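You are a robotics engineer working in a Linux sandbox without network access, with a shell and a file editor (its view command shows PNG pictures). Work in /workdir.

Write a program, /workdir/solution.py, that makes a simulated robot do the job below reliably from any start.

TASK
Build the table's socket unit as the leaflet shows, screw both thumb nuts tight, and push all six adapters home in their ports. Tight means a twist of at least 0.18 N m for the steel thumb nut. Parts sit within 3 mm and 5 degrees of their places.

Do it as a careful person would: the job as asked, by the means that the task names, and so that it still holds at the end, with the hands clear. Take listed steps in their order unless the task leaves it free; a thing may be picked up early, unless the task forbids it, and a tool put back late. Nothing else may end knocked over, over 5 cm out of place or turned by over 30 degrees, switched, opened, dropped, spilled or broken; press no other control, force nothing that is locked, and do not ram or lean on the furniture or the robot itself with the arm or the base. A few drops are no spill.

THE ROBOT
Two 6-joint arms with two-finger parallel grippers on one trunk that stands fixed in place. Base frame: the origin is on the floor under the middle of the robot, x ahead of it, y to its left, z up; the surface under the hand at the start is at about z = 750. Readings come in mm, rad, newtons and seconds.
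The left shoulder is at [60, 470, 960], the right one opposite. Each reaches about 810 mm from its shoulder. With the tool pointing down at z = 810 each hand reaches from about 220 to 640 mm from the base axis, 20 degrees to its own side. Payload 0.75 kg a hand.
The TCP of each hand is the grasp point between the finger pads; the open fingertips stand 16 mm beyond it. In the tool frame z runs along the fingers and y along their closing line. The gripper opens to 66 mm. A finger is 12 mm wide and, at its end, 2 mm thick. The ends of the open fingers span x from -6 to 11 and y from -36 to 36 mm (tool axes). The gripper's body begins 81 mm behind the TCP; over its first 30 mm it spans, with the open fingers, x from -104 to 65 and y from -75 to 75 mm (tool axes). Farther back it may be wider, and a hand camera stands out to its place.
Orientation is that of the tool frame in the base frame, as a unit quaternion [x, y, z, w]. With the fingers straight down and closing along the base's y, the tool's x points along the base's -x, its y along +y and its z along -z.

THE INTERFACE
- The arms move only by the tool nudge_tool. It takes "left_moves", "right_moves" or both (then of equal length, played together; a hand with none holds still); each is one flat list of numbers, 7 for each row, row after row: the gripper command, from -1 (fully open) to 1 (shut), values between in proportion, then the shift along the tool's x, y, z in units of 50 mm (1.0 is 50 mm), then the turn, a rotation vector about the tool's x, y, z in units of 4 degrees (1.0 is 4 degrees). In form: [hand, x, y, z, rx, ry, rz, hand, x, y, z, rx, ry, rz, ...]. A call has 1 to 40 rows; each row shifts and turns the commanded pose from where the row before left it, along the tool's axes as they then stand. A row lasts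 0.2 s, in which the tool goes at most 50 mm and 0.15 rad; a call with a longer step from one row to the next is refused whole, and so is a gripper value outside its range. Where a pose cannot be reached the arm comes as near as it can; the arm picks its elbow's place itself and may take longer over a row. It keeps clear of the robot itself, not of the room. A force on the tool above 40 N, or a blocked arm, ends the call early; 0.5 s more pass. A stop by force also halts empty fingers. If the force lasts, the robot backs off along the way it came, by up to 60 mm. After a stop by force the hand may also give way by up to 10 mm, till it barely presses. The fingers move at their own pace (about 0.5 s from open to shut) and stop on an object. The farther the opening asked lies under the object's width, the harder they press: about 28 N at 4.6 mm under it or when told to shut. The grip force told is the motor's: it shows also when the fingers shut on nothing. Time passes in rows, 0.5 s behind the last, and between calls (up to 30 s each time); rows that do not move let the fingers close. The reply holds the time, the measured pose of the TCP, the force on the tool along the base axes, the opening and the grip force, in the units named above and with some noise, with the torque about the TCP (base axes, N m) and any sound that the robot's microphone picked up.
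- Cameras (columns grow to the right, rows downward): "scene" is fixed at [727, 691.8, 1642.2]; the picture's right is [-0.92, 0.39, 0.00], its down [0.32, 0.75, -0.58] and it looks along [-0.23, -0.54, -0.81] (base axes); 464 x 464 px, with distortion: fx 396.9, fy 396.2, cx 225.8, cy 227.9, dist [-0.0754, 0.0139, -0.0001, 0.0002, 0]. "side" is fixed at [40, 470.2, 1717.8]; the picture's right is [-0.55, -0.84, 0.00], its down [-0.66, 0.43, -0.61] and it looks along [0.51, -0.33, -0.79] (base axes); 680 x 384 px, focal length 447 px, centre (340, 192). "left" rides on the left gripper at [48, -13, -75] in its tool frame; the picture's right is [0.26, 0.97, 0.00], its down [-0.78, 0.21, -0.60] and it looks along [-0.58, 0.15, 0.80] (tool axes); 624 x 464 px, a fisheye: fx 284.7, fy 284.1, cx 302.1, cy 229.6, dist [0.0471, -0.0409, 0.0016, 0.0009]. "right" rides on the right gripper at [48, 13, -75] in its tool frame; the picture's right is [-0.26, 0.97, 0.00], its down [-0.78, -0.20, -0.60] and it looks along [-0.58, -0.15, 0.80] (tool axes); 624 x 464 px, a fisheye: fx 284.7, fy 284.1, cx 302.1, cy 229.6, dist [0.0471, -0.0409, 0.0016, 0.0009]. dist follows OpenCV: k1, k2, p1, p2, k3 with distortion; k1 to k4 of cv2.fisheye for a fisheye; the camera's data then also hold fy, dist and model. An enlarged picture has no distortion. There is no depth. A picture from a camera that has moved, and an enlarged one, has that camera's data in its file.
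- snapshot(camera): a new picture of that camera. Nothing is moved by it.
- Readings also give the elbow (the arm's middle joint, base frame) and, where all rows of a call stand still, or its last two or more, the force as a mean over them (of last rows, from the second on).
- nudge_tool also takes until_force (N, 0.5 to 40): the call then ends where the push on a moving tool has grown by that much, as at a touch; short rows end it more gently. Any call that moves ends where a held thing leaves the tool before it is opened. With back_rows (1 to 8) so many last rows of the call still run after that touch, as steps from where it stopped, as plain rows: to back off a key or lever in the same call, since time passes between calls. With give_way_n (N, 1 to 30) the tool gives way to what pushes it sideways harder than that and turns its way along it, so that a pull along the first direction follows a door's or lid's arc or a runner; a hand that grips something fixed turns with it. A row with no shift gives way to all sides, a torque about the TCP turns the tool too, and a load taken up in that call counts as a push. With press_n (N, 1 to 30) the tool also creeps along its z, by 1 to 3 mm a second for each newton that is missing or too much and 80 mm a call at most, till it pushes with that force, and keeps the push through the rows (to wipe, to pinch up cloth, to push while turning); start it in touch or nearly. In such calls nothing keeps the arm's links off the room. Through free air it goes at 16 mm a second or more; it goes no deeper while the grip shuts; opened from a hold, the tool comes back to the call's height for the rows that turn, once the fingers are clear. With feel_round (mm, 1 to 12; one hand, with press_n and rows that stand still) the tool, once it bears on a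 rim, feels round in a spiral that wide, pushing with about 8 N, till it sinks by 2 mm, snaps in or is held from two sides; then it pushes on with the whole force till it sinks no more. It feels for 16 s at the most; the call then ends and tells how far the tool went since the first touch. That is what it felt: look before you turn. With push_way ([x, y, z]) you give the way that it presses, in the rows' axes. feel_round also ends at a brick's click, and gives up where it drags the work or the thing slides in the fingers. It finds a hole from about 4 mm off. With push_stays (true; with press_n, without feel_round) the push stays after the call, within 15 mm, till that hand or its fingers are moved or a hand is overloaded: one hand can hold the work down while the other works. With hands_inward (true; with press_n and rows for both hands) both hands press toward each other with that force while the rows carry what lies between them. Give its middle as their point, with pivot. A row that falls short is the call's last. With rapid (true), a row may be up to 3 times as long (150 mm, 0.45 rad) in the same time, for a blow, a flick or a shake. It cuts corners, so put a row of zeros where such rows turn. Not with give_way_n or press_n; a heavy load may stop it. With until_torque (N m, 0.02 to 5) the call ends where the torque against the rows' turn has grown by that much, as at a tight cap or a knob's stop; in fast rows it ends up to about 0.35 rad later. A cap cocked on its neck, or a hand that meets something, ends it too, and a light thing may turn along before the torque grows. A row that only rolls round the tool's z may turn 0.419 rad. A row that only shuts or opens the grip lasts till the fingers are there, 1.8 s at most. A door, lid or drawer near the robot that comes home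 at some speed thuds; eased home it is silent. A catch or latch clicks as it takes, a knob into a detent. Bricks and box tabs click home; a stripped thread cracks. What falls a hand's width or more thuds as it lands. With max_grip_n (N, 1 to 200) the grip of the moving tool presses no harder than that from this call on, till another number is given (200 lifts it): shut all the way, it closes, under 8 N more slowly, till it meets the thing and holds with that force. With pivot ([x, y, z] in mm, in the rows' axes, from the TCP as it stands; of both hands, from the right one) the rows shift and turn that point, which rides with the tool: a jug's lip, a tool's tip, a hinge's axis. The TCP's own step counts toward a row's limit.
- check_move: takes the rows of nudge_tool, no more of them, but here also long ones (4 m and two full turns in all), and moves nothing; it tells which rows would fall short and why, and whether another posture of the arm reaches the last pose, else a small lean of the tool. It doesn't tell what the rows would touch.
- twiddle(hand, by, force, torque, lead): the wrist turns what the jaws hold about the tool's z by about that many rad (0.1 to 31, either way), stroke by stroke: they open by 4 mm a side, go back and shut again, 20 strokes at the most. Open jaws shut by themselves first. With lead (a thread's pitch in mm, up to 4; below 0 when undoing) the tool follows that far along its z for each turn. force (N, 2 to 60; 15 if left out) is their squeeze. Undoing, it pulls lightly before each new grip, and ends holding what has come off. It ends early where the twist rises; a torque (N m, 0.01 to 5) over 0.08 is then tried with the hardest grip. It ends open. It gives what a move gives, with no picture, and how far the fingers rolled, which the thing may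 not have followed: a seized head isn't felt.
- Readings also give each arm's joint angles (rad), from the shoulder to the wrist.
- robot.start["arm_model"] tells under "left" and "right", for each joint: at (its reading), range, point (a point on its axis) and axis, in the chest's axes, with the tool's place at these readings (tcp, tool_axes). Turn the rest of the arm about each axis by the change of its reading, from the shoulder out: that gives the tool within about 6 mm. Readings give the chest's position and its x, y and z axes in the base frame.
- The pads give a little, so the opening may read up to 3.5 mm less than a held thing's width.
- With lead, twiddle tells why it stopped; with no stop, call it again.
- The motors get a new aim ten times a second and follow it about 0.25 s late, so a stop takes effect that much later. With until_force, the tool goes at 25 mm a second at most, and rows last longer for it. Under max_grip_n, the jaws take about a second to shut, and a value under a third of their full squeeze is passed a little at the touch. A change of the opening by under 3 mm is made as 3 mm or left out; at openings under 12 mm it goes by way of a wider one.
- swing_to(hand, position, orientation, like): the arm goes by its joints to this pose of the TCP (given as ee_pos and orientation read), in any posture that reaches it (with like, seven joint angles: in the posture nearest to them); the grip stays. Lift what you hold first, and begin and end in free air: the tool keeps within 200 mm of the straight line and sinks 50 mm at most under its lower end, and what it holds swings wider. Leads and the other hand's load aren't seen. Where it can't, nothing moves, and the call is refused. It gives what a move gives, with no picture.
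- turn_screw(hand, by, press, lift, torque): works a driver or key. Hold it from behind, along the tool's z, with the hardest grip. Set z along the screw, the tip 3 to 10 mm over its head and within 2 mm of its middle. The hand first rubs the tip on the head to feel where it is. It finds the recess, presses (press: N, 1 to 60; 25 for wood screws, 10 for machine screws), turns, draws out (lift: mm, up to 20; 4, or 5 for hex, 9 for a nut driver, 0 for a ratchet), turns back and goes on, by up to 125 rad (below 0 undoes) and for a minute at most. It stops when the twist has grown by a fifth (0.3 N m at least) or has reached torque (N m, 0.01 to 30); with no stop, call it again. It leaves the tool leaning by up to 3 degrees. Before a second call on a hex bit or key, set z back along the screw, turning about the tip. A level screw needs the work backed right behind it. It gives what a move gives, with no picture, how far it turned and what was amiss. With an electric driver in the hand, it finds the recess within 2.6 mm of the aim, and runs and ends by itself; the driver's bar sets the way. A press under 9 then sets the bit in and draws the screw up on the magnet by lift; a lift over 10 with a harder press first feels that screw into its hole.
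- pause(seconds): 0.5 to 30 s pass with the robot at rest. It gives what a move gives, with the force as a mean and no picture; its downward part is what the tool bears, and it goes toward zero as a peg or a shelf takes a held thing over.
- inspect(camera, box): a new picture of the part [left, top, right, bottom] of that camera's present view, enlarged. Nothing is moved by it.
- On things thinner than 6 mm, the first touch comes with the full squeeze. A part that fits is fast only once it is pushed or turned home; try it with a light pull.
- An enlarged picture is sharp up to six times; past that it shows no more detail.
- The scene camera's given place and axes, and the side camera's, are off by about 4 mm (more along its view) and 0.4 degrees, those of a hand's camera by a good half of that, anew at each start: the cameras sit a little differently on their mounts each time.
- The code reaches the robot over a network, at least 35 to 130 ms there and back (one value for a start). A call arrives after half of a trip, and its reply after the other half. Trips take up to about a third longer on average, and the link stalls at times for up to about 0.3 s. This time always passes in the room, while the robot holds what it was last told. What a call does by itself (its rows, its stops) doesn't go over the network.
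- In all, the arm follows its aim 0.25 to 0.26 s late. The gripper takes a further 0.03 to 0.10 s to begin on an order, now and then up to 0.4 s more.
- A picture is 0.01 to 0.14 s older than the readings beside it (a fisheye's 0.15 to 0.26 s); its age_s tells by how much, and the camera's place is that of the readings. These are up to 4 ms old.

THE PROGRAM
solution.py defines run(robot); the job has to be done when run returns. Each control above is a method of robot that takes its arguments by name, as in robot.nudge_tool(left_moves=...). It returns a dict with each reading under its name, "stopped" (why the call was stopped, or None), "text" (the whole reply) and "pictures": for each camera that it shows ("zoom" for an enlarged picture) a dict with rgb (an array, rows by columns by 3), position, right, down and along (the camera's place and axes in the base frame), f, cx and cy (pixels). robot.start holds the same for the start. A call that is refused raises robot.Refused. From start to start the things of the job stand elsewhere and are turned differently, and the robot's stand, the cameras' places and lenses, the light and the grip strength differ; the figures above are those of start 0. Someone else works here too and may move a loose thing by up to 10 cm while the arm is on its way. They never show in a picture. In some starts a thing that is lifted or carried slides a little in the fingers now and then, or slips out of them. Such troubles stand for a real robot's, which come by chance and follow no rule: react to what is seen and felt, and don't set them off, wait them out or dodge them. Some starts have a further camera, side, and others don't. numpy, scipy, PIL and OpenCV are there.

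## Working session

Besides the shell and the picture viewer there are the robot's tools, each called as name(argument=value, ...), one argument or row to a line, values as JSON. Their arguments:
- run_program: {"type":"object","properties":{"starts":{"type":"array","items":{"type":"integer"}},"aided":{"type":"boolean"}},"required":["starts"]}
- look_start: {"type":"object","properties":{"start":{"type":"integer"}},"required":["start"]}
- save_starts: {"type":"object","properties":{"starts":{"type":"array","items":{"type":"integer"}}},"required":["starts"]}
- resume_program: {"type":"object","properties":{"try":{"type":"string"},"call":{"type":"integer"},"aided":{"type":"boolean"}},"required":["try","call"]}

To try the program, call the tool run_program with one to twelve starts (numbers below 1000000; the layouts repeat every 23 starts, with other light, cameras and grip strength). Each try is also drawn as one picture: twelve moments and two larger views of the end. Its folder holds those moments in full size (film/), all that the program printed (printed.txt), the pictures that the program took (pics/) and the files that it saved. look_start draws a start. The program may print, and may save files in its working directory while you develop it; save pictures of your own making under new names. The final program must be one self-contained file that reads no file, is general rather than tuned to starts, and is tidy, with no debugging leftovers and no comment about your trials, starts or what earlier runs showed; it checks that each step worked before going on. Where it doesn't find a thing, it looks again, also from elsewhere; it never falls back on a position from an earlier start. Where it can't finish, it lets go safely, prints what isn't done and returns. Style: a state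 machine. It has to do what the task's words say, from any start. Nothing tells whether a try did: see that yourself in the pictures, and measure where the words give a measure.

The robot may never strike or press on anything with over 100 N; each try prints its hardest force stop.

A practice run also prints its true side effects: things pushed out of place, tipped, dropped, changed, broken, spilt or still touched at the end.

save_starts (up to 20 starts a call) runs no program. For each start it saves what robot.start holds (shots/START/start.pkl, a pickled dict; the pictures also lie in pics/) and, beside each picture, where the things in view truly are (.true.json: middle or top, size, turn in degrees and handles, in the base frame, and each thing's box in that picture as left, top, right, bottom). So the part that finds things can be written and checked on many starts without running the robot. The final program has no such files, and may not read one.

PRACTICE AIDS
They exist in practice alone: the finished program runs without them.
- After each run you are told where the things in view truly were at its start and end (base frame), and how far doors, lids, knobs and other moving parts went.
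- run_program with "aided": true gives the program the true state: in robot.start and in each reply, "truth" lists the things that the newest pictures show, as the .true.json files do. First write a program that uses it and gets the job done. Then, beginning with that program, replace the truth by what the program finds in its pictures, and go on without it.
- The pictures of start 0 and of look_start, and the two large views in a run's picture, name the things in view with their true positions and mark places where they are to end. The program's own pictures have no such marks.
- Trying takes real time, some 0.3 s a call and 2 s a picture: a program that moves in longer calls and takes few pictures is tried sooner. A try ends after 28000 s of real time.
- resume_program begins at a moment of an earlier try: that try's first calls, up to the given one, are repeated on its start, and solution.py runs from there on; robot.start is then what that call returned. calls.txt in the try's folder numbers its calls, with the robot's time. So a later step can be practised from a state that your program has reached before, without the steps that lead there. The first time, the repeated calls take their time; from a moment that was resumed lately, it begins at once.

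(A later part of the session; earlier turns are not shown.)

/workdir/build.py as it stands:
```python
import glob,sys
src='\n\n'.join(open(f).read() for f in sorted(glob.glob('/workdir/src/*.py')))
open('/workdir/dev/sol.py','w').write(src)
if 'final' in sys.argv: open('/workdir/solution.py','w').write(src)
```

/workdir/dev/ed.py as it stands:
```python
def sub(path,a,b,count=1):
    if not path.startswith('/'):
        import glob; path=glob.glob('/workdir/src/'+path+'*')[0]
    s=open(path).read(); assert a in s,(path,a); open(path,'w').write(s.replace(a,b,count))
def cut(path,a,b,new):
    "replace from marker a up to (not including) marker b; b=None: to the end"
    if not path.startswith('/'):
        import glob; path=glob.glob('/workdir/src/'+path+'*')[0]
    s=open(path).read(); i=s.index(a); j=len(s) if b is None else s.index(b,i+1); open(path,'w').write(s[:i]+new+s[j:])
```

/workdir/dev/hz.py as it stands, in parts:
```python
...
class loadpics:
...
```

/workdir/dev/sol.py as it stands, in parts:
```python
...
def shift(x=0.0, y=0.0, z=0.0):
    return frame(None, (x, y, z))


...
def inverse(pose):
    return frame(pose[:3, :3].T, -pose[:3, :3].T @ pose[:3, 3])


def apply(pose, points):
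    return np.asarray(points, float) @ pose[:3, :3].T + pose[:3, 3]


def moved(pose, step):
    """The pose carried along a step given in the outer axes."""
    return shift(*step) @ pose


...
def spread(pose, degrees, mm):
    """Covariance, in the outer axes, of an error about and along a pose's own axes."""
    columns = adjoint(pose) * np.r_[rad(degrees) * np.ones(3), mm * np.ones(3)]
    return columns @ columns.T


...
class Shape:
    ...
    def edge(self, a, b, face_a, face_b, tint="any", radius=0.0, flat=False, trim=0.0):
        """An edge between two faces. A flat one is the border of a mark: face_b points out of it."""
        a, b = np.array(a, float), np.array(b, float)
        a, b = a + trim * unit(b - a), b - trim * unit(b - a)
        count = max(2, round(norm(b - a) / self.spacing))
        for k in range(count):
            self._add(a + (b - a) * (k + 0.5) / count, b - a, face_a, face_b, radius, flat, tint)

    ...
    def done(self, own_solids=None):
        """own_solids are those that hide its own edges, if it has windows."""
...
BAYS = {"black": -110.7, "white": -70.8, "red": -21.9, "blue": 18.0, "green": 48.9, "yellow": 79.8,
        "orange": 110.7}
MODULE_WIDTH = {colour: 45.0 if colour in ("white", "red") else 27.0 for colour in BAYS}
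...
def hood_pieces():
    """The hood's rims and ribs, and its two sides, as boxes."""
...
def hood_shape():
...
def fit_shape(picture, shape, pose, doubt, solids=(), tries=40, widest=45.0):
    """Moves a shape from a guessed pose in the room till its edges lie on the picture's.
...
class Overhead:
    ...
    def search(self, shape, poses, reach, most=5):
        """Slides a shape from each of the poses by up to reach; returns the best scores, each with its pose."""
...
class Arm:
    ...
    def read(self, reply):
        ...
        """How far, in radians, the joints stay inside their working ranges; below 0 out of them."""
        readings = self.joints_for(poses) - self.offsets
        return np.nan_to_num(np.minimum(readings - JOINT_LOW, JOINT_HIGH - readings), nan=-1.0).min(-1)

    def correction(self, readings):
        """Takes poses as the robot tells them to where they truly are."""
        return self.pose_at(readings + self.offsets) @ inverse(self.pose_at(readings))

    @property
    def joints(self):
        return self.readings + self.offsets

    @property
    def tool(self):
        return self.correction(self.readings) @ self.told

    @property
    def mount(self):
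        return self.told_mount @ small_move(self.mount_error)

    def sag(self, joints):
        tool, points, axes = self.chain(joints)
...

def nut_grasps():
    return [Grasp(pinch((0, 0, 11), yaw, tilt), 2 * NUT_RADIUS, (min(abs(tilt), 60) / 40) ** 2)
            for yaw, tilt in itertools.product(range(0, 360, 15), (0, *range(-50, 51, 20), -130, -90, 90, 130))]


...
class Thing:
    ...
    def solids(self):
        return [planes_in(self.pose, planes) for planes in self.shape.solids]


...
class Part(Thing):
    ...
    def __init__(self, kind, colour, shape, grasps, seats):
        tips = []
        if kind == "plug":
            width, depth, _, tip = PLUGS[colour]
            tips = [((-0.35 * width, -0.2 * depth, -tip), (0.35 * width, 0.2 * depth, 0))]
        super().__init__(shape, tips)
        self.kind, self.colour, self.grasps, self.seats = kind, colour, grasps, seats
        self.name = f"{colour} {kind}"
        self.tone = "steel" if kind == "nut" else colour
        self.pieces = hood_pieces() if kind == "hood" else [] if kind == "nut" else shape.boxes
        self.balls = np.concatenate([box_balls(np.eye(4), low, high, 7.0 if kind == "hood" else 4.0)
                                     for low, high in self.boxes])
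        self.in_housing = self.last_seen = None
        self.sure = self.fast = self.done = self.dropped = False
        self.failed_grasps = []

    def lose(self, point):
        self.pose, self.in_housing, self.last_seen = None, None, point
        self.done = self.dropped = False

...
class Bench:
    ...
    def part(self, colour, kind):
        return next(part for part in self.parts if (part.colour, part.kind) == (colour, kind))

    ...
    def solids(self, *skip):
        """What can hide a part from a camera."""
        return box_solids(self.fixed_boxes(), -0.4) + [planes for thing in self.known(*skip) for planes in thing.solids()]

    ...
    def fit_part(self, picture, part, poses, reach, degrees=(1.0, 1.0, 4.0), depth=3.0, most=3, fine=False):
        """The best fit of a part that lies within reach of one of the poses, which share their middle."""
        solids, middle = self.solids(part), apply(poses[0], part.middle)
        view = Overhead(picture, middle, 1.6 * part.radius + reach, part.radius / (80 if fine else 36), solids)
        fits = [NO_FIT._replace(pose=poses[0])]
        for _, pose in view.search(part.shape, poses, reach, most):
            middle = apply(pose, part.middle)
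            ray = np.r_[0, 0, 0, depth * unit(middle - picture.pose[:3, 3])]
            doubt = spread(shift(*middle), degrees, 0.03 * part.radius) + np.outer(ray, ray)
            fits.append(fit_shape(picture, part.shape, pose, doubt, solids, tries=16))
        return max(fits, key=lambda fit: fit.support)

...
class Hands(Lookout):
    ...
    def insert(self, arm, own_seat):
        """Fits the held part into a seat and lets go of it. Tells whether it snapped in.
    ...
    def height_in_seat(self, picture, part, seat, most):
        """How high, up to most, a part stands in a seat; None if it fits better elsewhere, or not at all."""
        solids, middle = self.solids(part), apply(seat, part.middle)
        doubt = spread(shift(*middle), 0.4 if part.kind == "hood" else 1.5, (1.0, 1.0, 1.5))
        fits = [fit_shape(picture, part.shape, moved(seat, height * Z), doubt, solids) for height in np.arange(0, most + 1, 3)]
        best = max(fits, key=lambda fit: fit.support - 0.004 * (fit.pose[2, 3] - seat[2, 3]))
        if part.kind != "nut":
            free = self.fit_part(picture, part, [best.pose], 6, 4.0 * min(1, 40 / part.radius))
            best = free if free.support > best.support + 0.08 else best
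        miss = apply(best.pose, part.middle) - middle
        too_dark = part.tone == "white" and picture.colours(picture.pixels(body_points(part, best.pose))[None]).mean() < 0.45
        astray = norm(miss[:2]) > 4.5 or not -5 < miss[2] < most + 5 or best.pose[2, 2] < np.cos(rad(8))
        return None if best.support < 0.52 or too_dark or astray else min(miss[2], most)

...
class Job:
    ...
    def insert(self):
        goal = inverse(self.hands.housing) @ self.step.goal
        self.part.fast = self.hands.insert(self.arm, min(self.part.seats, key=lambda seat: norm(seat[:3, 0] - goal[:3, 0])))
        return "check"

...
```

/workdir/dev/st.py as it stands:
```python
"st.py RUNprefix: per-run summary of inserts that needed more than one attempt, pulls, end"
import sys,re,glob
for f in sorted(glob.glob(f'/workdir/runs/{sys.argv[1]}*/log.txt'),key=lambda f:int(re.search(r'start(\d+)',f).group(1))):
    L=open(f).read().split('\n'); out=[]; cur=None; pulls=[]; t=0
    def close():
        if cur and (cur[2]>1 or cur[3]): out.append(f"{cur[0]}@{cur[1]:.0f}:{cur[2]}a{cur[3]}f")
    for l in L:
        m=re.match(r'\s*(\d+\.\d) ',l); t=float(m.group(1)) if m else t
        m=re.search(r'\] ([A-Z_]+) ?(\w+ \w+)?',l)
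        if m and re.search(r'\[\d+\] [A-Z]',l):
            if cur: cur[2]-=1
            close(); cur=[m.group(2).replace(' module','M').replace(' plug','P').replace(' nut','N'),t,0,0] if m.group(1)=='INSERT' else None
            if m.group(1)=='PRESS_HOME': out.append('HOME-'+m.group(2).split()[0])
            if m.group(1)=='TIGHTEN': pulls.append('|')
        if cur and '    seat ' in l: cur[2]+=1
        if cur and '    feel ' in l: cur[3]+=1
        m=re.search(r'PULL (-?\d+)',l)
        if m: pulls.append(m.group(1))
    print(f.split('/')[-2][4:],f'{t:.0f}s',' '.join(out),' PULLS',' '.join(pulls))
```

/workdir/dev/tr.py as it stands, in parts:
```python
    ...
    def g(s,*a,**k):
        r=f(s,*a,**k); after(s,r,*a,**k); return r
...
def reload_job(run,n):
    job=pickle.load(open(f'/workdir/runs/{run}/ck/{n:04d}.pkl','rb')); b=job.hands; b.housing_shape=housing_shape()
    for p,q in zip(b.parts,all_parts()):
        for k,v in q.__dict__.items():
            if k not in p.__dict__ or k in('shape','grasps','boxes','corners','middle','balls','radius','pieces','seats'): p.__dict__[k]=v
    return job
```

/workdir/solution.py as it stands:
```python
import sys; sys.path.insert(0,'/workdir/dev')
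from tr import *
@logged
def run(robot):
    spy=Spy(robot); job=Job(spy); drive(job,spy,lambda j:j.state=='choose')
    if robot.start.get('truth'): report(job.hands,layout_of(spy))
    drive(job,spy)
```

```bash
cd /workdir; sed -n '/^def hood_shape/,/^def nut_shape/p' src/20_shapes.py; sed -n '/^class Shape/,/^def /p' src/20_shapes.py; grep -n "^HOOD\|^ROOF\|^STUD\|^RIM\|^BAY\|^MODULE\|^PLUGS\|^CHARGERS" src/20_shapes.py; cat dev/h4.py
```

```text
def hood_shape():
    shape, roof, inner = Shape(1.5), HOOD_TOP - HOOD_ROOF, HOOD_Y - HOOD_RIM
    shape.block((-HOOD_X, -HOOD_Y, roof), (HOOD_X, HOOD_Y, HOOD_TOP), foot=False)
    for side in (-1, 1):
        shape.edge((-HOOD_X, side * HOOD_Y, 0), (HOOD_X, side * HOOD_Y, 0), side * Y, -Z, "dark")
        shape.ring(side * STUD_X, 0, HOOD_TOP, 4.0, count=16)
        for colour, x in BAYS.items():
            half = MODULE_WIDTH[colour] / 2 - 1
            shape.edge((x - half, side * inner, HOOD_TOP), (x + half, side * inner, HOOD_TOP), Z, -side * Y)
            for z, face in ((HOOD_TOP, Z), (roof, -Z)):
                shape.edge((x + side * half, -inner, z), (x + side * half, inner, z), face, -side * X, "dark")
    shape.solids = []
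    shape.solid((-HOOD_X, -HOOD_Y, 0), (HOOD_X, HOOD_Y, HOOD_TOP))
    shape.boxes = [(np.array([-HOOD_X, -HOOD_Y, 0]), np.array([HOOD_X, HOOD_Y, HOOD_TOP]))]
    return shape.done([box_planes(np.add(low, 0.05) * (1, 1, 0) + (0, 0, roof + 0.05), np.subtract(high, 0.05))
                       for low, high in hood_pieces()])


# One finger in the tool's axes, its y counted outward from half the opening.
FINGER_PIECES = [
    [(x, y, z) for xs, ys, z in (((-4.5, 5.5), (1.8, 2.6), 16), ((-20, 19), (6.6, 20), -39))
     for x in xs for y in ys],
    [(x, y, z) for xs, ys, z in (((-20, 19), (6.6, 20), -39), ((-24, 28), (8.8, 23), -50),
                                 ((-25, 29), (9.3, 23), -60), ((-19, 19), (9.3, 23), -81))
     for x in xs for y in ys]]
FINGER_SOLIDS = [hull_planes(np.array(piece) * (1, side, 1), 1.5) for side in (-1, 1) for piece in FINGER_PIECES]


def finger_solids(opening):
    sides = (-1, -1, 1, 1)
    fingers = [planes_in(shift(y=side * opening / 2), planes) for side, planes in zip(sides, FINGER_SOLIDS)]
    return fingers + [box_planes((-28, -75, -105), (28, 75, -79))]
class Shape:
    """A thing as the cameras see it: points along its edges, and the solids that hide them."""

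    def __init__(self, spacing):
        self.spacing = spacing
        self.solids = []
        self.boxes = []
        self._rows, self._corners = [], []

    def _add(self, point, along, face_a, face_b, radius, flat, tint):
        self._rows.append(np.r_[point, unit(along), face_a, face_b, radius, flat, TINTS.index(tint)])

    def edge(self, a, b, face_a, face_b, tint="any", radius=0.0, flat=False, trim=0.0):
        """An edge between two faces. A flat one is the border of a mark: face_b points out of it."""
        a, b = np.array(a, float), np.array(b, float)
        a, b = a + trim * unit(b - a), b - trim * unit(b - a)
        count = max(2, round(norm(b - a) / self.spacing))
        for k in range(count):
            self._add(a + (b - a) * (k + 0.5) / count, b - a, face_a, face_b, radius, flat, tint)

    def mark(self, x, y, half_x, half_y, z, tint="any", trim=0.3):
        """A rectangle on a face that looks up."""
        for side in (-1, 1):
            self.edge((x - half_x, y + side * half_y, z), (x + half_x, y + side * half_y, z),
                      Z, side * Y, tint, flat=True, trim=trim)
            self.edge((x + side * half_x, y - half_y, z), (x + side * half_x, y + half_y, z),
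                      Z, side * X, tint, flat=True, trim=trim)

    def ring(self, x, y, z, radius, tint="any", count=12, face=Z, flat=True):
        for angle in np.arange(count) * 2 * np.pi / count:
            out = np.array([np.cos(angle), np.sin(angle), 0])
            self._add(np.array([x, y, z]) + radius * out, np.cross(Z, out), face, out, 0, flat, tint)

    def rod(self, x, y, z0, z1, radius, tint="any", solid=True):
        """The two outlines of an upright cylinder."""
        for side in (-1, 1):
            self.edge((x, y, z0), (x, y, z1), 0 * Z, 0 * Z, tint, radius=side * radius)
        if solid:
            self.solid((x - 0.7 * radius, y - 0.7 * radius, z0), (x + 0.7 * radius, y + 0.7 * radius, z1))

    def band(self, width, depth, z0, z1, radius, tint):
        """A stripe round an upright box of that tint."""
        x, y = width / 2, depth / 2
        for (z, out), side in itertools.product(((z0, Z), (z1, -Z)), (-1, 1)):
            self.edge((radius - x, side * y, z), (x - radius, side * y, z), side * Y, out, tint, flat=True)
            self.edge((side * x, radius - y, z), (side * x, y - radius, z), side * X, out, tint, flat=True)

    def solid(self, low, high):
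        self.solids.append(box_planes(np.add(low, 0.05), np.subtract(high, 0.05)))

    def block(self, low, high, tint="any", radius=0.0, foot=True):
        """A box whose edges are rounded by radius."""
        limits = np.array([np.add(low, radius), np.subtract(high, radius)], float)
        for along in range(3):
            first, second = (along + 1) % 3, (along + 2) % 3
            for i, j in itertools.product((0, 1), repeat=2):
                face_a, face_b = np.eye(3)[first] * (2 * i - 1), np.eye(3)[second] * (2 * j - 1)
                if foot or min(face_a[2], face_b[2]) >= 0:
                    ends = limits.copy()
                    ends[:, first], ends[:, second] = limits[i, first], limits[j, second]
                    self.edge(ends[0], ends[1], face_a, face_b, tint, radius, trim=0.5)
        for signs in itertools.product((-1, 1), (-1, 1), (-1, 1) if foot else (1,)):
            if radius > 2:
                middle = np.where(np.array(signs) < 0, *limits)
                self._corners.append(np.r_[middle, signs, radius, TINTS.index(tint)])
        self.solid(np.add(low, 0.45 * radius), np.subtract(high, 0.45 * radius))
        self.boxes.append((np.array(low, float), np.array(high, float)))

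    def done(self, own_solids=None):
        """own_solids are those that hide its own edges, if it has windows."""
        self.own_solids = self.solids if own_solids is None else own_solids
        rows = np.array(self._rows)
        self.points, self.along = rows[:, 0:3], rows[:, 3:6]
        self.face_a, self.face_b = rows[:, 6:9], rows[:, 9:12]
        self.radius, self.flat, self.tint = rows[:, 12], rows[:, 13] > 0, rows[:, 14].astype(int)
        self.corners = np.reshape(self._corners, (-1, 8))
        return self

    def _round_corners(self, eye):
        view = unit(eye - self.corners[:, :3])[:, None]
        first = unit(np.cross(view, (0.3, 0.5, 0.8)))
        out = WAYS[:, :1] * first + WAYS[:, 1:] * np.cross(view, first)
        corner, way = np.nonzero((out * self.corners[:, None, 3:6] > 0).all(2))
        out, rows = out[corner, way], self.corners[corner]
        return (rows[:, :3] + rows[:, 6:7] * out, np.cross(view[corner, 0], out), out, rows[:, 7].astype(int),
                np.zeros(len(rows), bool))

    def seen_from(self, eye):
        """The edges that face an eye: points, their ways, outward ways, tints, and which are creases."""
        view = unit(eye - self.points)
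        a, b = (self.face_a * view).sum(1), (self.face_b * view).sum(1)
        rod = ~self.face_a.any(1)
        crease = (a > 0) & (b > 0) & ~self.flat
        keep = np.where(self.flat, a > 0.12, np.maximum(a, b) > 0.03) | rod
        keep &= ~(crease & (self.radius > 1.0))
        out = np.cross(self.along, view)
        keep &= np.arange(len(keep)) * 0.618 % 1 < 1.15 * np.linalg.norm(out, axis=1)
        out = unit(out)
        lean = np.where(self.flat[:, None], self.face_b, self.face_a + self.face_b)
        out *= np.where(rod, np.sign(self.radius), np.sign((out * lean).sum(1)))[:, None]
        offset = np.where(crease[:, None], unit(lean), out)
        points = self.points + offset * np.abs(self.radius)[:, None]
        rows = points[keep], self.along[keep], out[keep], self.tint[keep], crease[keep]
        return tuple(map(np.concatenate, zip(rows, self._round_corners(eye)))) if len(self.corners) else rows


def hidden(eye, points, solids):
128:BAYS = {"black": -110.7, "white": -70.8, "red": -21.9, "blue": 18.0, "green": 48.9, "yellow": 79.8,
130:MODULE_WIDTH = {colour: 45.0 if colour in ("white", "red") else 27.0 for colour in BAYS}
131:BAY_FLOOR, RIM, STUD_X, COLLAR_TOP, ROOF_TOP, STUD_TOP = 8.0, 25.1, 142.9, 37.5, 42.5, 59.6
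153:MODULE_DEPTH, SHOULDER, MODULE_TOP, HEAD_DEPTH = 45.0, 30.0, 42.0, 39.0
181:PLUGS = {"white": Plug(36, 22, 42, 19), "red": Plug(36, 22, 42, 19), "blue": Plug(18, 9, 40, 9),
183:CHARGERS = ("white", "red")
213:HOOD_X, HOOD_Y, HOOD_TOP, HOOD_ROOF, HOOD_RIM = 156.6, 29.5, 20.7, 4.5, 9.0
"height_in_seat on CHECK pictures (positives) and on the pictures of the check before (negatives)"
from tr import *
import re
pos={}; neg={}
for d in sorted(glob.glob(f'/workdir/runs/{sys.argv[1]}*')):
    run=d.split('/')[-1]; lines=open(d+'/log.txt').read().split('\n'); L=loadpics(run); n=0
    cks=sorted(int(os.path.basename(f)[:4]) for f in glob.glob(d+'/ck/*.pkl')); cur=None
    for l in lines:
        m=re.search(r'\[(\d+)\] ([A-Z_]+) ?(.*)',l)
        if m: n=int(m.group(1)); state=m.group(2)
        m=re.search(r'#(\d+) (\w+ \w+) sup ([\d.]+) n (\d+).*TRUE [a-z ]+\[([^\]]*)\] y(\S+) t(\S+)',l)
        if not m or state not in('CHECK','REVIEW'): continue
        i=int(m.group(1)); P=L[i]; c=min([c for c in cks if c>n]+[cks[-1]])
        job=reload_job(run,c); b=job.hands; part=b.part(*m.group(2).split()); H=L[i-1].fits[0][1] if L[i-1].fits else b.housing
        seat=H@part.seats[0]; most=entry_height(part) if part.kind in('nut','plug') else 0
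        sups=[]; f0=sol.fit_shape
        def spyfit(*a,**k): f=f0(*a,**k); sups.append(f.support); return f
        sol.fit_shape=spyfit; h=b.height_in_seat(P,part,seat,most); k=int(most//3)+1
        tz=float(m.group(5).split(',')[2]); home={'module':779,'hood':783,'nut':801}.get(part.kind) or {'white':811.5,'red':811.5,'blue':815.5,'green':820.5,'yellow':813.5,'orange':811}[part.colour]
        pos.setdefault(part.tone if part.tone not in HUES else part.kind,[]).append(max(sups[:k]))
        if h is None or abs(h-(tz-home))>2.5 or max(sups[:k])<0.62: print(run[-2:],i,part.name,'h',h and round(h,1),'true',tz-home,'t',m.group(7),'seated %.2f free %.2f'%(max(sups[:k]),max(sups[k:]+[0])))
        nx=b.parts[b.parts.index(part)+1] if part is not b.parts[-1] else None
        if nx is not None and nx.in_housing is None and state=='CHECK' and nx.kind!='hood':
            sups.clear(); most=entry_height(nx) if nx.kind in('nut','plug') else 0; h=b.height_in_seat(L[i-1],nx,H@nx.seats[0],most); neg.setdefault(nx.tone if nx.tone not in HUES else nx.kind,[]).append(max(sups))
            if h is not None: print('   FALSE',run[-2:],i-1,nx.name,round(h,1),'%.2f'%max(sups))
        sol.fit_shape=f0
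for D in(pos,neg): print({k:(len(v),np.percentile(v,[0,10,50,90,100]).round(2).tolist()) for k,v in D.items()})
```

```bash
cd /workdir; grep -h "TROUBLE" runs/02[2-6]*/log.txt runs/030*/log.txt | sed 's/.*TROUBLE//; s/\(black\|white\|red\|blue\|green\|yellow\|orange\) //' | sort | uniq -c | sort -rn | head -40; grep -l "has left" runs/02[2-6]*/log.txt runs/030*/log.txt; python3 dev/st.py 026; python3 dev/st.py 030
```

```text
     34  no way was found to handle the module
     21  the plug doesn't go in
     16  no way was found to handle the grey hood
     13  the left nut wasn't found
     11  the module wasn't found
     11  the fingers missed the grey hood
     11  no way was found to handle the plug
     10  no way was found to handle the left nut
      9  the grey hood wasn't found
      8  the right nut wasn't found
      5  the grey hood didn't stay in its place
      4  the module isn't where it was
      4  the module has shifted in the fingers
      4  the left nut needs another grasp
      4  the grey hood doesn't go in
      3  the right nut doesn't get tight
      3  the left nut doesn't get tight
      2  the module has left the fingers
      2  the left nut isn't where it was
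      2  the left nut has left the fingers
      2  the left nut didn't stay in its place
      2  the grey hood needs another grasp
      2  the grey hood isn't in its place
      2  the grey hood has shifted in the fingers
      1  the right nut isn't where it was
      1  the right nut has left the fingers
      1  the right nut didn't stay in its place
      1  the plug needs another grasp
      1  the plug isn't where it was
      1  the plug has shifted in the fingers
      1  the plug didn't stay in its place
      1  the module needs another grasp
      1  the module doesn't go all the way in
      1  the module didn't stay in its place
      1  the grey hood has left the fingers
      1  the grey hood doesn't go all the way in
      1  the fingers missed the plug
      1  stopped in row 8 (right hand): the held thing left the tool; the commanded pose is now the measuone
      1  stopped in row 7 (left hand): the held thing left the tool; the commanded pose is now the measuone
      1  stopped in row 4 (left hand): the force on the tool passed its limit at 40 N (the readings are from after the stop); the commanded pose is now the measuone
runs/026_start82/log.txt
runs/026_start85/log.txt
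runs/026_start88/log.txt
runs/026_start89/log.txt
runs/030_start92/log.txt
start81 3472s blackM@162:2a1f whiteM@228:1a1f greenM@350:1a1f rightN@551:1a1f whiteP@3134:2a0f  PULLS | | | |
start82 549s blackM@200:1a1f whiteM@256:1a1f redM@309:2a1f blueM@360:2a1f  PULLS 
start83 546s whiteM@214:1a1f greenM@392:3a1f  PULLS 
start84 349s blackM@156:2a2f  PULLS 
start85 3575s blackM@204:1a1f whiteM@257:1a1f blueM@384:1a1f yellowM@472:1a1f grey hood@669:6a3f grey hood@861:3a1f leftN@1358:2a0f  PULLS | |
start86 2425s whiteM@244:1a1f greenM@399:1a1f yellowM@473:1a1f orangeM@556:1a1f grey hood@630:6a7f grey hood@835:6a6f grey hood@1018:3a2f  PULLS | | |
start87 1025s blackM@214:1a1f greenM@420:4a1f grey hood@725:6a7f grey hood@927:3a2f  PULLS 
start88 3552s whiteM@190:1a1f greenM@305:2a1f yellowM@500:1a1f orangeM@586:2a1f grey hood@670:6a7f grey hood@870:3a2f grey hood@974:1a1f rightN@1015:1a1f  PULLS |
start89 3175s blackM@225:1a1f whiteM@263:1a1f redM@322:1a1f blueM@392:1a1f greenM@473:1a1f yellowM@551:1a1f orangeM@622:1a1f rightN@742:1a1f leftN@1200:2a0f  PULLS | |
start90 3194s whiteM@238:2a0f redM@290:1a1f blueM@347:2a1f yellowM@469:1a1f orangeM@563:1a1f grey hood@688:3a3f  PULLS 
start91 3056s blackM@189:3a2f blueM@353:1a1f  PULLS 
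start92 968s redM@224:1a1f blueM@288:1a1f yellowM@394:1a1f orangeM@517:1a1f orangeM@571:1a1f  PULLS 
start93 1778s blackM@182:1a1f whiteM@248:1a1f redM@331:1a1f blueM@407:1a1f greenM@488:1a1f yellowM@578:1a1f orangeM@645:1a1f leftN@1102:2a2f greenP@1656:1a1f  PULLS | 25 30 | 30 29
start94 1669s blackM@166:1a1f greenM@330:1a1f yellowM@413:1a1f orangeM@452:2a0f rightN@593:1a1f leftN@979:1a1f greenP@1492:5a4f  PULLS | 29 27 | 23 27
start95 1716s redM@279:2a0f blueM@330:2a1f greenM@383:3a0f orangeM@530:1a1f rightN@664:1a1f blueP@1533:2a1f orangeP@1668:1a1f  PULLS | 26 26 | 24 25
start96 4665s blackM@175:2a1f redM@340:1a1f blueM@428:2a0f greenM@512:1a1f leftN@1135:1a1f blueP@1742:1a1f yellowP@1824:6a7f yellowP@2060:6a7f yellowP@2295:6a7f yellowP@2528:6a7f yellowP@2763:6a7f yellowP@2999:6a7f yellowP@3233:6a7f yellowP@3468:6a7f yellowP@3706:6a7f yellowP@3941:6a7f yellowP@4176:6a7f yellowP@4410:6a7f  PULLS | 32 28 | 22 26
start97 1724s blackM@151:2a0f redM@239:1a1f yellowM@416:2a2f orangeM@527:2a1f grey hood@620:1a1f grey hood@715:1a1f blueP@1562:1a1f  PULLS | 31 33 | 27 30
start98 1687s blackM@214:2a1f blueM@343:2a1f greenM@399:2a1f greenP@1545:1a1f orangeP@1635:1a1f  PULLS | 31 34 | 32 33
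start99 1254s blackM@204:1a1f whiteM@242:1a1f greenM@358:2a1f yellowM@442:1a1f orangeM@517:2a1f grey hood@674:1a2f  PULLS | 6 26 25
start100 1594s blackM@165:2a0f whiteM@220:1a1f redM@267:1a1f blueM@329:1a1f greenM@368:1a1f yellowM@414:1a1f orangeM@500:2a0f greenP@1466:2a0f  PULLS | 27 30 | 25 28
start101 1819s blackM@161:2a1f redM@292:1a1f blueM@462:2a1f greenM@515:2a1f yellowM@611:2a1f grey hood@767:1a2f redP@1623:2a0f  PULLS | 36 31 | 28 25
start102 1598s grey hood@554:1a1f rightN@600:1a1f leftN@937:2a1f orangeP@1544:1a1f  PULLS | 29 35 | 27 15 30 30
start103 1852s redM@249:3a3f greenM@409:1a1f yellowM@494:1a1f rightN@694:1a1f greenP@1506:6a7f greenP@1734:1a1f  PULLS | 25 31 | 27 27
```

```bash
cd /workdir; for r in 026_start82 026_start85 026_start88 026_start89 030_start92; do echo == $r; grep -n -B7 -A1 "has left" runs/$r/log.txt | cut -c1-170 | head -30; done
```

```text
== 026_start82
334- 437.7     #123 housing [-0.1 -0.1 -0.2] r[-0.06  0.    0.02]
335- 437.7     #124 green module sup 0.92 n 76 moved [0.47 1.13 0.48] [ 0.1 -0.1  0.1] TRUE video module [516.0, -49.0, 779.0] y90.0 t0
336- 437.7 [296] TAKE yellow module left w45 50L~14>50L to [319.   2.]
337- 442.7     #125 yellow module sup 0.96 n 136 moved [ 0.22  0.84 -1.89] [-0.   0.6 -0. ] TRUE network module [773.0, 333.0, 771.0] y-48.0 t0
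338- 446.7     crept [ 0.5  0.9 -0.1] [ 0.2 -0.1  0.1] 
339- 448.2     shut 44.2 32.9
340- 451.6       ! nudge_tool stopped in row 4 (left hand): the held thing left the tool; the commanded pose is now the measured one
341: 451.6   TROUBLE the yellow module has left the fingers
342- 451.6 [304] RECOVER yellow module 
== 026_start85
990-1919.6     crept [-0.5  0.2  0.5] [-0.1 -0.3 -0. ] 
991-1920.5     shut 24.6 28.5
992-1923.3     #217 load sup 0.72 n 82 change [ 0.7 -0.4  0.2] r[-0.47 -0.27 -0.  ] w 25.1 TRUE steel thumb nut [506.0, 141.0, 818.0] y113.0 t3
993-1923.3 [1183] INSERT left nut left w26 0H>0H to [523. 145.]
994-1927.2       ! nudge_tool stopped in row 13 (left hand): the held thing left the tool; the commanded pose is now the measured one
995-1927.2   TROUBLE stopped in row 13 (left hand): the held thing left the tool; the commanded pose is now the measured one
996-1927.2 [1184] RECOVER left nut 
997:1927.2   TROUBLE the left nut has left the fingers
998-1927.2 [1184] RECOVER left nut 
== 026_start88
269- 358.9 [261] LAY_DOWN yellow module left w27 7L>7L to [295.   2.]
270- 362.9     #101 load sup 0.94 n 115 change [-0.   0.   0.1] r[0.02 0.02 0.1 ] w 25.8 TRUE network module [295.0, -4.0, 817.0] y-150.0 t0
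271- 366.7     press 4 at [296.   2. 750.] F [-4. 10. 12.]
272- 371.5 [269] TAKE yellow module right w45 15H>15H to [516. -76.]
273- 382.1     #102 yellow module sup 0.90 n 161 moved [ 2.08 -1.    0.38] [-1.1 -0.9 -0.2] TRUE network module [296.0, -2.0, 771.0] y-151.0 t0
274- 385.9     crept [-1.3 -0.6  0.6] [-0.1  0.  -0.3] 
275- 387.4     shut 44.1 33.3
276: 390.7   TROUBLE the yellow module has left the fingers
277- 390.7 [278] RECOVER yellow module 
--
810-1590.3     crept [-0.3  0.1  1.3] [ 0.2  0.1 -0. ] 
811-1591.2     shut 24.4 33.2
812-1594.0     #188 load sup 0.74 n 86 change [0.6 1.1 0.7] r[ 0.27 -0.37 -0.04] w 24.6 TRUE steel thumb nut [505.0, -141.0, 815.0] y-154.0 t3
813-1594.0 [972] INSERT right nut right w26 0H>0H to [ 518. -139.]
814-1596.8       ! nudge_tool stopped in row 8 (right hand): the held thing left the tool; the commanded pose is now the measured one
815-1596.8   TROUBLE stopped in row 8 (right hand): the held thing left the tool; the commanded pose is now the measured one
816-1596.8 [973] RECOVER right nut 
817:1596.8   TROUBLE the right nut has left the fingers
818-1596.8 [973] RECOVER right nut 
== 026_start89
854-1786.0   TROUBLE stopped in row 4 (left hand): the force on the tool passed its limit at 40 N (the readings are from after the stop); the commanded pose is now the me
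855-1786.0 [1097] RECOVER left nut 
856-1788.7     #169 load sup 0.66 n 81 change [ 0.1 -0.   1.4] r[-0.79 -5.39  0.06] w 24.2 TRUE steel thumb nut [476.0, 97.0, 804.0] y-71.0 t0
857-1788.7 [1100] INSERT left nut left w26 3L>3L to [517.  94.]
858-1791.2       ! nudge_tool stopped in row 7 (left hand): the held thing left the tool; the commanded pose is now the measured one
859-1791.2   TROUBLE stopped in row 7 (left hand): the held thing left the tool; the commanded pose is now the measured one
860-1791.2 [1101] RECOVER left nut 
861:1791.2   TROUBLE the left nut has left the fingers
862-1791.2 [1101] RECOVER left nut 
== 030_start92
432- 857.9     shut 5.0 27.3
433- 858.6   TROUBLE the fingers missed the grey hood
434- 858.6 [505] RECOVER grey hood 
435- 861.5 [507] TAKE grey hood left w9 33H~25>25H to [295. 100.]
436- 882.6     #151 grey hood sup 0.86 n 467 moved [ 2.8  -3.1  -2.95] [-0.9  0.3  0.6] TRUE socket hood [330.0, 104.0, 760.0] y90.0 t180
437- 886.7     crept [ 1.   0.4 -0.1] [-0.  -0.2 -0.1] 
438- 887.7     shut 5.1 27.8
439: 889.0   TROUBLE the grey hood has left the fingers
440- 889.0 [514] RECOVER grey hood 
```

```bash
cd /workdir; sed -n '/^def fit_shape/,$p' src/30_vision.py; sed -n '/^def hood_pieces/,/^def hood_shape/p' src/20_shapes.py; grep -h "grey hood sup" runs/030*/log.txt | grep -v identify | awk '{print $6}' | sort -n | tr '\n' ' '
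```

```text
def fit_shape(picture, shape, pose, doubt, solids=(), tries=40, widest=45.0):
    """Moves a shape from a guessed pose in the room till its edges lie on the picture's.

    doubt is the covariance of the guess against the camera; solids may hide parts of the shape."""
    to_camera = inverse(picture.pose)
    first = local = to_camera @ pose
    columns = np.linalg.cholesky(carried(to_camera, doubt) + np.diag([1e-12] * 3 + [1e-8] * 3))
    blockers = picture.blockers + [planes_in(to_camera, planes) for planes in solids]
    random = np.random.default_rng(0)
    z, window = np.zeros(6), None
    for stage in range(6):
        eye = inverse(local)[:3, 3]
        points, along, out, tints, creases = shape.seen_from(eye)
        spots = apply(local, points)
        pixels = picture.project(spots)
        keep = (spots[:, 2] > 5) & picture.inside(pixels)
        keep[keep] = uncrowded(pixels[keep])
        keep[keep] = ~hidden(eye, points[keep], shape.own_solids)
        keep[keep] = ~hidden(np.zeros(3), spots[keep], blockers)
        if keep.sum() < 8:
            return Fit(pose, doubt, 0.0, 0, np.zeros((6, 6)))
        spots, pixels, tints, creases = spots[keep], pixels[keep], tints[keep], creases[keep]
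        slope = np.stack([picture.project(spots + 0.01 * axis) - pixels for axis in (X, Y, Z)], -1) / 0.01
        way, outward = (np.einsum("nij,nj->ni", slope, v[keep] @ local[:3, :3].T) for v in (along, out))
        normals = unit(way[:, ::-1] * (1, -1))
        normals *= np.where((normals * outward).sum(1) < 0, -1, 1)[:, None]
        pull = np.einsum("ni,nij->nj", normals, slope)
        plain = np.c_[np.cross(spots, pull), pull]
        rows = plain @ columns
        if window is None:
            window = float(np.clip(2.2 * np.percentile(np.linalg.norm(rows, axis=1), 70), 3.0, widest))
        scale = picture.f / np.median(np.linalg.norm(spots, axis=1))
        offsets, strengths = edge_candidates(picture, pixels, normals, tints, creases, window, scale)
        starts = np.zeros((1, 6))
        if window > 5 and stage < 2:
            share = 1.0 if stage == 0 else window / (2.2 * np.percentile(np.linalg.norm(rows, axis=1), 70))
            starts = np.r_[starts, random.normal(size=(tries, 6)) * min(share, 1.0)]
        step, weights = settle_edges(rows, offsets, strengths, z, starts, window, np.clip(0.15 * scale, 0.8, 1.3))
        z = z + step
        local = small_move(columns @ z) @ first
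        if window <= 3.0 and stage > 0 and np.abs(rows @ step).max() < 1.0:
            break
        window = max(3.0, window / 2.5)
    information = (rows.T * weights) @ rows / EDGE_NOISE ** 2
    left = columns @ np.linalg.inv(information + np.eye(6)) @ columns.T
    back = adjoint(to_camera)
    evidence = back.T @ ((plain.T * weights) @ plain) @ back / EDGE_NOISE ** 2
    return Fit(picture.pose @ local, carried(picture.pose, left), float(weights.mean()), len(weights), evidence)


def settle_edges(rows, offsets, strengths, z, starts, window, finest):
    """From several starts, the step that lays most edge points on candidates, and each point's weight."""
    steps = starts.copy()
    products = (rows[:, :, None] * rows[:, None, :]).reshape(len(rows), 36)
    blur = max(window / 3.5, finest)
    last = max(window / 12, finest)
    while True:
        for _ in range(4):
            miss = offsets[None] - (steps @ rows.T)[:, :, None]
            near = strengths[None] * np.exp(-0.5 * np.minimum((miss / blur) ** 2, 30))
            total = near.sum(2)
            weights = total / (total + 0.15)
            mean_miss = (near * miss).sum(2) / (total + 1e-9)
            variance = max(EDGE_NOISE, 1.5 * blur) ** 2
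            normal = (weights @ products).reshape(-1, 6, 6) / variance + np.eye(6)
            pull = (weights * mean_miss) @ rows / variance - (z + steps)
            steps = steps + np.linalg.solve(normal, pull[:, :, None])[:, :, 0]
        scores = np.log1p(np.minimum(total, 1) / 0.3).sum(1) - 1.0 * ((z + steps) ** 2).sum(1)
        order = np.argsort(-scores)
        if blur <= last:
            return steps[order[0]], np.minimum(weights[order[0]] * 1.15, 1)
        steps = steps[order[:max(3, len(order) // 3)]]
        blur = max(blur / 1.8, last)


def colour_blobs(picture, colour, least=6):
    """Patches of one of the parts' colours: (middle pixel, area, pixels) for each."""
    if not hasattr(picture, "hues"):
        picture.hues = hue_and_depth(picture.rgb)
    mask = (likeness(*picture.hues, colour) > 0.6).astype(np.uint8)
    count, labels, stats, middles = cv2.connectedComponentsWithStats(mask, connectivity=4)
    blobs = []
    for k in range(1, count):
        left, top, width, height, area = stats[k]
        if area >= least:
            rows, cols = np.nonzero(labels[top:top + height, left:left + width] == k)
            blobs.append((middles[k], area, np.c_[cols + left, rows + top]))
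    return blobs


def label_rows(picture, table_z):
    """Guesses of the housing's pose from rows of coloured patches that are spaced like its labels."""
    patches = {}
    for colour in HUES:
        spots = [picture.on_level(middle, table_z + LABEL_Z) for middle, _, _ in colour_blobs(picture, colour)]
        patches[colour] = np.array([s[:2] for s in spots if 250 < s[0] < 850 and abs(s[1]) < 500]).reshape(-1, 2)
    guesses = []
    for one, two in itertools.combinations(sorted(HUES, key=BAYS.get), 2):
        for a, b in itertools.product(patches[one], patches[two]):
            way = (b - a) / (BAYS[two] - BAYS[one])
            if not 0.75 < norm(way) < 1.3:
                continue
            misses = [np.linalg.norm(spots - (a + way * (BAYS[colour] - BAYS[one])), axis=1).min(initial=99)
                      for colour, spots in patches.items()]
            score = sum(max(0.0, 1 - miss / 9) for miss in misses)
            if score > 2.3:
                origin = (a + b) / 2 - unit(way) * (BAYS[one] + BAYS[two]) / 2
                pose = shift(*origin, table_z) @ turn(Z, heading(way)) @ shift(y=-LABEL_Y)
                guesses.append((score, pose))
    kept = []
    for _, pose in sorted(guesses, key=lambda guess: -guess[0]):
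        if all(norm(pose[:2, 3] - other[:2, 3]) > 15 for other in kept):
            kept.append(pose)
    return kept[:3]
def hood_pieces():
    """The hood's rims and ribs, and its two sides, as boxes."""
    roof, inner = HOOD_TOP - HOOD_ROOF, HOOD_Y - HOOD_RIM
    edges = [-HOOD_X, *(x + side * (MODULE_WIDTH[colour] / 2 - 1) for colour, x in BAYS.items() for side in (-1, 1)), HOOD_X]
    pieces = [((left, -inner, roof), (right, inner, HOOD_TOP)) for left, right in zip(edges[::2], edges[1::2])]
    for near, far in ((-HOOD_Y, -inner), (inner, HOOD_Y)):
        pieces.append(((-HOOD_X, near, 0), (HOOD_X, far, HOOD_TOP)))
    return pieces


def hood_shape():
0.36 0.41 0.43 0.47 0.51 0.51 0.52 0.54 0.54 0.54 0.54 0.57 0.57 0.58 0.58 0.58 0.58 0.58 0.58 0.59 0.60 0.60 0.60 0.60 0.60 0.60 0.61 0.62 0.62 0.62 0.63 0.63 0.63 0.63 0.64 0.64 0.64 0.64 0.64 0.65 0.65 0.65 0.67 0.68 0.68 0.70 0.70 0.70 0.70 0.71 0.71 0.71 0.72 0.73 0.74 0.74 0.75 0.75 0.75 0.77 0.78 0.78 0.79 0.79 0.79 0.81 0.83 0.85 0.85 0.86 0.86 0.86 0.86 0.86 0.87 0.87 0.87 0.87 0.87 0.88 0.88 0.88 0.88 0.88 0.88 0.88 0.88 0.88 0.88 0.89 0.89 0.89 0.89 0.89 0.89 0.89 0.89 0.89 0.89 0.89 0.90 0.90 0.90 0.90 0.90 0.90 0.90 0.90 0.90 0.90 0.91 0.91 0.91 0.91 0.91 0.91 0.91 0.91 0.91 0.91 0.91 0.91 0.91 0.91 0.91 0.92 0.92 0.92 0.92 0.92 0.92 0.92 0.92 0.92 0.92 0.93 0.93 0.93 0.93 0.93 0.93 0.93 0.93 0.93 0.94 0.94 0.94 0.94 0.95 0.95 0.95 0.95 0.95 0.96 0.96 0.96 0.98 
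```

```bash
cd /workdir; cp -r src /tmp/src_1125; cd dev; cat > /tmp/e1.py <<'EOF'
import sys; sys.path.insert(0,'/workdir/dev')
from ed import *
# E
sub('55',"(0, *range(-50, 51, 20), -130, -90, 90, 130))]","NUT_TILTS)]")
sub('55','''def nut_grasps():
    return [''','''def nut_grasps():
    tilts = [0] + [side * tilt for tilt in (15, 30, 40, 48, 55, 90, 130) for side in (-1, 1)]
    return [''')
sub('55',"NUT_TILTS)]","tilts)]")
# G: outline shape
sub('20','''def hood_shape():
''','''def hood_shape(windows=BAYS):
''')
sub('20','''        for colour, x in BAYS.items():
            half = MODULE_WIDTH[colour] / 2 - 1
            shape.edge((x - half, side * inner''','''        for colour, x in windows.items():
            half = MODULE_WIDTH[colour] / 2 - 1
            shape.edge((x - half, side * inner''')
sub('55','''        self.pieces = hood_pieces()''','''        self.seated_shape = hood_shape(windows={}) if kind == "hood" else shape
        self.pieces = hood_pieces()''')
sub('55','''    def lose(self, point):''','''    @property
    def looks(self):
        """The edges to know it by; in its seat, the hood's windows are filled with modules."""
        return self.shape if self.in_housing is None else self.seated_shape

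    def lose(self, point):''')
sub('70',"view.search(part.shape, poses, reach, most)","view.search(part.looks, poses, reach, most)")
sub('70',"fits.append(fit_shape(picture, part.shape, pose, doubt, solids, tries=16))","fits.append(fit_shape(picture, part.looks, pose, doubt, solids, tries=16))")
sub('80',"fits = [fit_shape(picture, part.shape, moved(seat","fits = [fit_shape(picture, part.looks, moved(seat")
EOF
python3 /tmp/e1.py; cd ..; python3 build.py; grep -n "CHECK grey hood" -A6 runs/030*/log.txt | grep "hood sup\|height\|NOT" | cut -c1-200
```

```text
runs/030_start100/log.txt-358- 621.5     #130 grey hood sup 0.74 n 550 moved [-2.51  0.33  4.96] [0.4 2.6 0.1] TRUE socket hood [515.0, -1.0, 783.0] y-90.0 t0
runs/030_start100/log.txt-359- 621.5     #130 height -0.1 TRUE socket hood [515.0, -1.0, 783.0] y-90.0 t0
runs/030_start101/log.txt-470- 820.9     #165 grey hood sup 0.72 n 623 moved [-0.14  0.05 -0.14] [ 0.   0.3 -0. ] TRUE socket hood [514.0, -99.0, 783.0] y-90.0 t0
runs/030_start101/log.txt-471- 820.9     #165 height 0.0 TRUE socket hood [514.0, -99.0, 783.0] y-90.0 t0
runs/030_start102/log.txt-368- 583.8     #135 grey hood sup 0.75 n 566 moved [-3.79  0.55  7.24] [ 0.   3.8 -0. ] TRUE socket hood [514.0, -1.0, 783.0] y-90.0 t0
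runs/030_start102/log.txt-369- 583.8     #135 height -1.2 TRUE socket hood [514.0, -1.0, 783.0] y-90.0 t0
runs/030_start103/log.txt-409- 662.8     #145 grey hood sup 0.68 n 628 moved [-9.82  0.45  4.86] [ 2.1 -2.   0.7] TRUE socket hood [514.0, 1.0, 783.0] y-90.0 t0
runs/030_start103/log.txt-410- 662.8     #145 height -0.2 TRUE socket hood [514.0, 1.0, 783.0] y-90.0 t0
runs/030_start93/log.txt-420- 754.7     #153 grey hood sup 0.75 n 638 moved [2.65 1.54 6.36] [ 0.1 -3.1  0. ] TRUE socket hood [515.0, -100.0, 783.0] y-90.0 t0
runs/030_start93/log.txt-421- 754.7     #153 height -0.5 TRUE socket hood [515.0, -100.0, 783.0] y-90.0 t0
runs/030_start94/log.txt-383- 576.8     #141 grey hood sup 0.63 n 616 moved [-9.53  0.41  6.12] [-0.6 -1.9 -0.3] TRUE socket hood [515.0, 101.0, 783.0] y-90.0 t0
runs/030_start94/log.txt-384- 576.8     #141 height -0.5 TRUE socket hood [515.0, 101.0, 783.0] y-90.0 t0
runs/030_start95/log.txt-397- 643.8     #142 grey hood sup 0.78 n 544 moved [-0.17 -0.12  0.2 ] [-0.   0.1 -0. ] TRUE socket hood [515.0, 0.0, 783.0] y-90.0 t0
runs/030_start95/log.txt-398- 643.8     #142 height -0.4 TRUE socket hood [515.0, 0.0, 783.0] y-90.0 t0
runs/030_start96/log.txt-427- 777.4     #156 grey hood sup 0.70 n 681 moved [1.32 2.14 4.16] [ 0.1 -1.6 -0. ] TRUE socket hood [564.0, -101.0, 783.0] y-90.0 t0
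runs/030_start96/log.txt-428- 777.4     #156 height 0.0 TRUE socket hood [564.0, -101.0, 783.0] y-90.0 t0
runs/030_start97/log.txt-385- 646.8     #138 grey hood sup 0.71 n 754 moved [-0.77 -0.4   1.34] [-0.5  1.  -0.2] TRUE socket hood [515.0, -1.0, 785.0] y-90.0 t4
runs/030_start97/log.txt-386- 646.8     #138 height None TRUE socket hood [515.0, -1.0, 785.0] y-90.0 t4
runs/030_start97/log.txt-387- 646.8   NOT IN PLACE grey hood
runs/030_start97/log.txt-388- 646.8     #139 grey hood sup 0.79 n 674 moved [-0.61 -0.95  4.45] [ 0.7 -2.3  0.3] TRUE socket hood [515.0, -1.0, 785.0] y-90.0 t4
runs/030_start97/log.txt-434- 746.7     #155 grey hood sup 0.71 n 724 moved [-2.63  1.28  5.72] [ 0.1  3.1 -0. ] TRUE socket hood [515.0, 0.0, 783.0] y-90.0 t0
runs/030_start97/log.txt-435- 746.7     #155 height -0.4 TRUE socket hood [515.0, 0.0, 783.0] y-90.0 t0
runs/030_start98/log.txt-449- 691.0     #165 grey hood sup 0.75 n 593 moved [-2.83  1.07  4.44] [0.7 1.6 0.4] TRUE socket hood [514.0, 0.0, 783.0] y-90.0 t0
runs/030_start98/log.txt-450- 691.0     #165 height -0.4 TRUE socket hood [514.0, 0.0, 783.0] y-90.0 t0
runs/030_start99/log.txt-425- 660.2     #157 grey hood sup 0.71 n 587 moved [-7.03  1.32  4.91] [0.9 2.2 0.3] TRUE socket hood [516.0, -1.0, 783.0] y-90.0 t0
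runs/030_start99/log.txt-426- 660.2     #157 height None TRUE socket hood [516.0, -1.0, 783.0] y-90.0 t0
runs/030_start99/log.txt-427- 660.2   NOT IN PLACE grey hood
runs/030_start99/log.txt-428- 660.2     #158 grey hood sup 0.73 n 537 moved [-5.04 -0.56  4.63] [0.9 2.2 0.5] TRUE socket hood [516.0, -1.0, 783.0] y-90.0 t0
runs/030_start99/log.txt-459- 719.8     #167 grey hood sup 0.62 n 735 moved [-8.9   0.23  5.19] [ 0.1 -4.9  0. ] TRUE socket hood [516.0, 1.0, 783.0] y-90.0 t0
runs/030_start99/log.txt-460- 719.8     #167 height -0.2 TRUE socket hood [516.0, 1.0, 783.0] y-90.0 t0
```

```bash
cd /workdir/dev; cat > h5.py <<'EOF'
"hood seat check replay"
from tr import *
import re
for d in sorted(glob.glob(f'/workdir/runs/{sys.argv[1]}*')):
    run=d.split('/')[-1]; lines=open(d+'/log.txt').read().split('\n'); L=None; n=0
    cks=sorted(int(os.path.basename(f)[:4]) for f in glob.glob(d+'/ck/*.pkl')); done=set()
    for l in lines:
        m=re.search(r'\[(\d+)\] ([A-Z_]+) ?(.*)',l)
        if m: n=int(m.group(1)); state=m.group(2); who=m.group(3)
        m=re.search(r'#(\d+) (height|grey hood sup).*TRUE [a-z ]+\[([^\]]*)\] y(\S+) t(\S+)',l)
        if not m or state!='CHECK' or 'hood' not in who or m.group(1) in done: continue
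        L=L or loadpics(run); i=int(m.group(1)); done.add(m.group(1)); P=L[i]; c=min([c for c in cks if c>n]+[cks[-1]])
        if not L[i-1].fits or L[i-1].fits[0][0]!='housing': continue
        job=reload_job(run,c); b=job.hands; part=b.part('grey','hood'); H=L[i-1].fits[0][1]; part.in_housing=part.seats[0]
        seat=H@part.seats[0]; out=[]
        for shape in(hood_shape(),hood_shape({})):
            part.seated_shape=shape; doubt=spread(shift(*apply(seat,part.middle)),0.4,(1.0,1.0,1.5))
            f=fit_shape(P,shape,seat,doubt,b.solids(part)); g=b.fit_part(P,part,[f.pose],6,4.0*min(1,40/part.radius))
            out.append(f"seat {f.support:.2f} {fp(inverse(seat)@f.pose)} free {g.support:.2f} {fp(inverse(seat)@g.pose)} -> {b.height_in_seat(P,part,seat,0)}")
        print(run[-3:],i,'TRUE',m.group(3),'t',m.group(5)); print('    ',out[1][:150])
EOF
python3 h5.py 030; python3 h5.py 026
```

```text
(no output)
```

```bash
cd /workdir/dev; sed -i "s/if not L\[i-1\].fits or L\[i-1\].fits\[0\]\[0\]!='housing': continue/if not L[i-1].fits or not isinstance(L[i-1].fits[0][1],np.ndarray): print('skip',run,i,L[i-1].fits); continue/" h5.py; grep -n "def loadpics" -A8 world.py; python3 h5.py 030_start9 | head -30
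```

```text
t93 153 TRUE 515.0, -100.0, 783.0 t 0
     seat 0.84 [-0.5  0.4 -0. ] r[-0.42 -0.44  0.14] free 0.83 [-2.7  3.4  8.3] r[-1.5  -1.43  0.44] -> -0.00609982038815815
t94 141 TRUE 515.0, 101.0, 783.0 t 0
     seat 0.73 [-0.3 -0.2 -0.6] r[-0.14  0.14 -0.12] free 0.81 [ -3.5 -11.    7.9] r[-0.48  0.64  0.08] -> None
t95 142 TRUE 515.0, 0.0, 783.0 t 0
     seat 0.80 [ 0.3 -0.4 -0.4] r[-0.16 -0.11  0.1 ] free 0.79 [ 0.2 -0.5 -0.4] r[-0.23 -0.16  0.06] -> -0.42126765086788964
t96 156 TRUE 564.0, -101.0, 783.0 t 0
     seat 0.90 [ 1.8 -1.1  3.4] r[-0.64 -0.53  0.03] free 0.86 [ 1.3 -0.2  7.1] r[ 0.14  1.18 -0.2 ] -> 0
t97 138 TRUE 515.0, -1.0, 785.0 t 4
     seat 0.81 [ 1.  -0.5  3. ] r[ 1.3  -0.69 -0.12] free 0.81 [-1.5 -5.2 13.7] r[ 2.73 -0.64 -0.06] -> 0
t97 139 TRUE 515.0, -1.0, 785.0 t 4
     seat 0.37 [-0.1  3.1  1. ] r[-0.17  0.05  0.14] free 0.84 [-3.8 -8.9 -3.7] r[-4.8   0.5   0.18] -> None
t97 155 TRUE 515.0, 0.0, 783.0 t 0
     seat 0.82 [ 0.1  0.5 -0.3] r[-0.45  0.13 -0.17] free 0.86 [-4.6 -9.6 21.3] r[-4.8  -0.08 -0.18] -> -0.3139733969790086
t98 165 TRUE 514.0, 0.0, 783.0 t 0
     seat 0.79 [-0.5 -1.  -0.7] r[-0.13  0.12  0.14] free 0.72 [ -4.3 -12.8   8.3] r[-0.79 -1.84 -0.67] -> -0.6634754591501633
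t99 157 TRUE 516.0, -1.0, 783.0 t 0
     seat 0.80 [ 2.1 -2.  -1.3] r[-0.37  0.01  0.09] free 0.66 [ -2.8 -16.2  11.2] r[-2.62 -1.31 -0.48] -> -1.3094734046238727
t99 158 TRUE 516.0, -1.0, 783.0 t 0
     seat 0.29 [0.2 0.6 1.4] r[ 0.03 -0.03  0.07] free 0.68 [ 14.1 -11.8  -5.6] r[-6.56 -0.89 -0.56] -> None
t99 167 TRUE 516.0, 1.0, 783.0 t 0
     seat 0.79 [-1.3 -0.1 -0.5] r[-0.26  0.01  0.12] free 0.78 [-11.7 -20.1  19.9] r[-1.81  0.04  0.1 ] -> -0.4725110828095467
```

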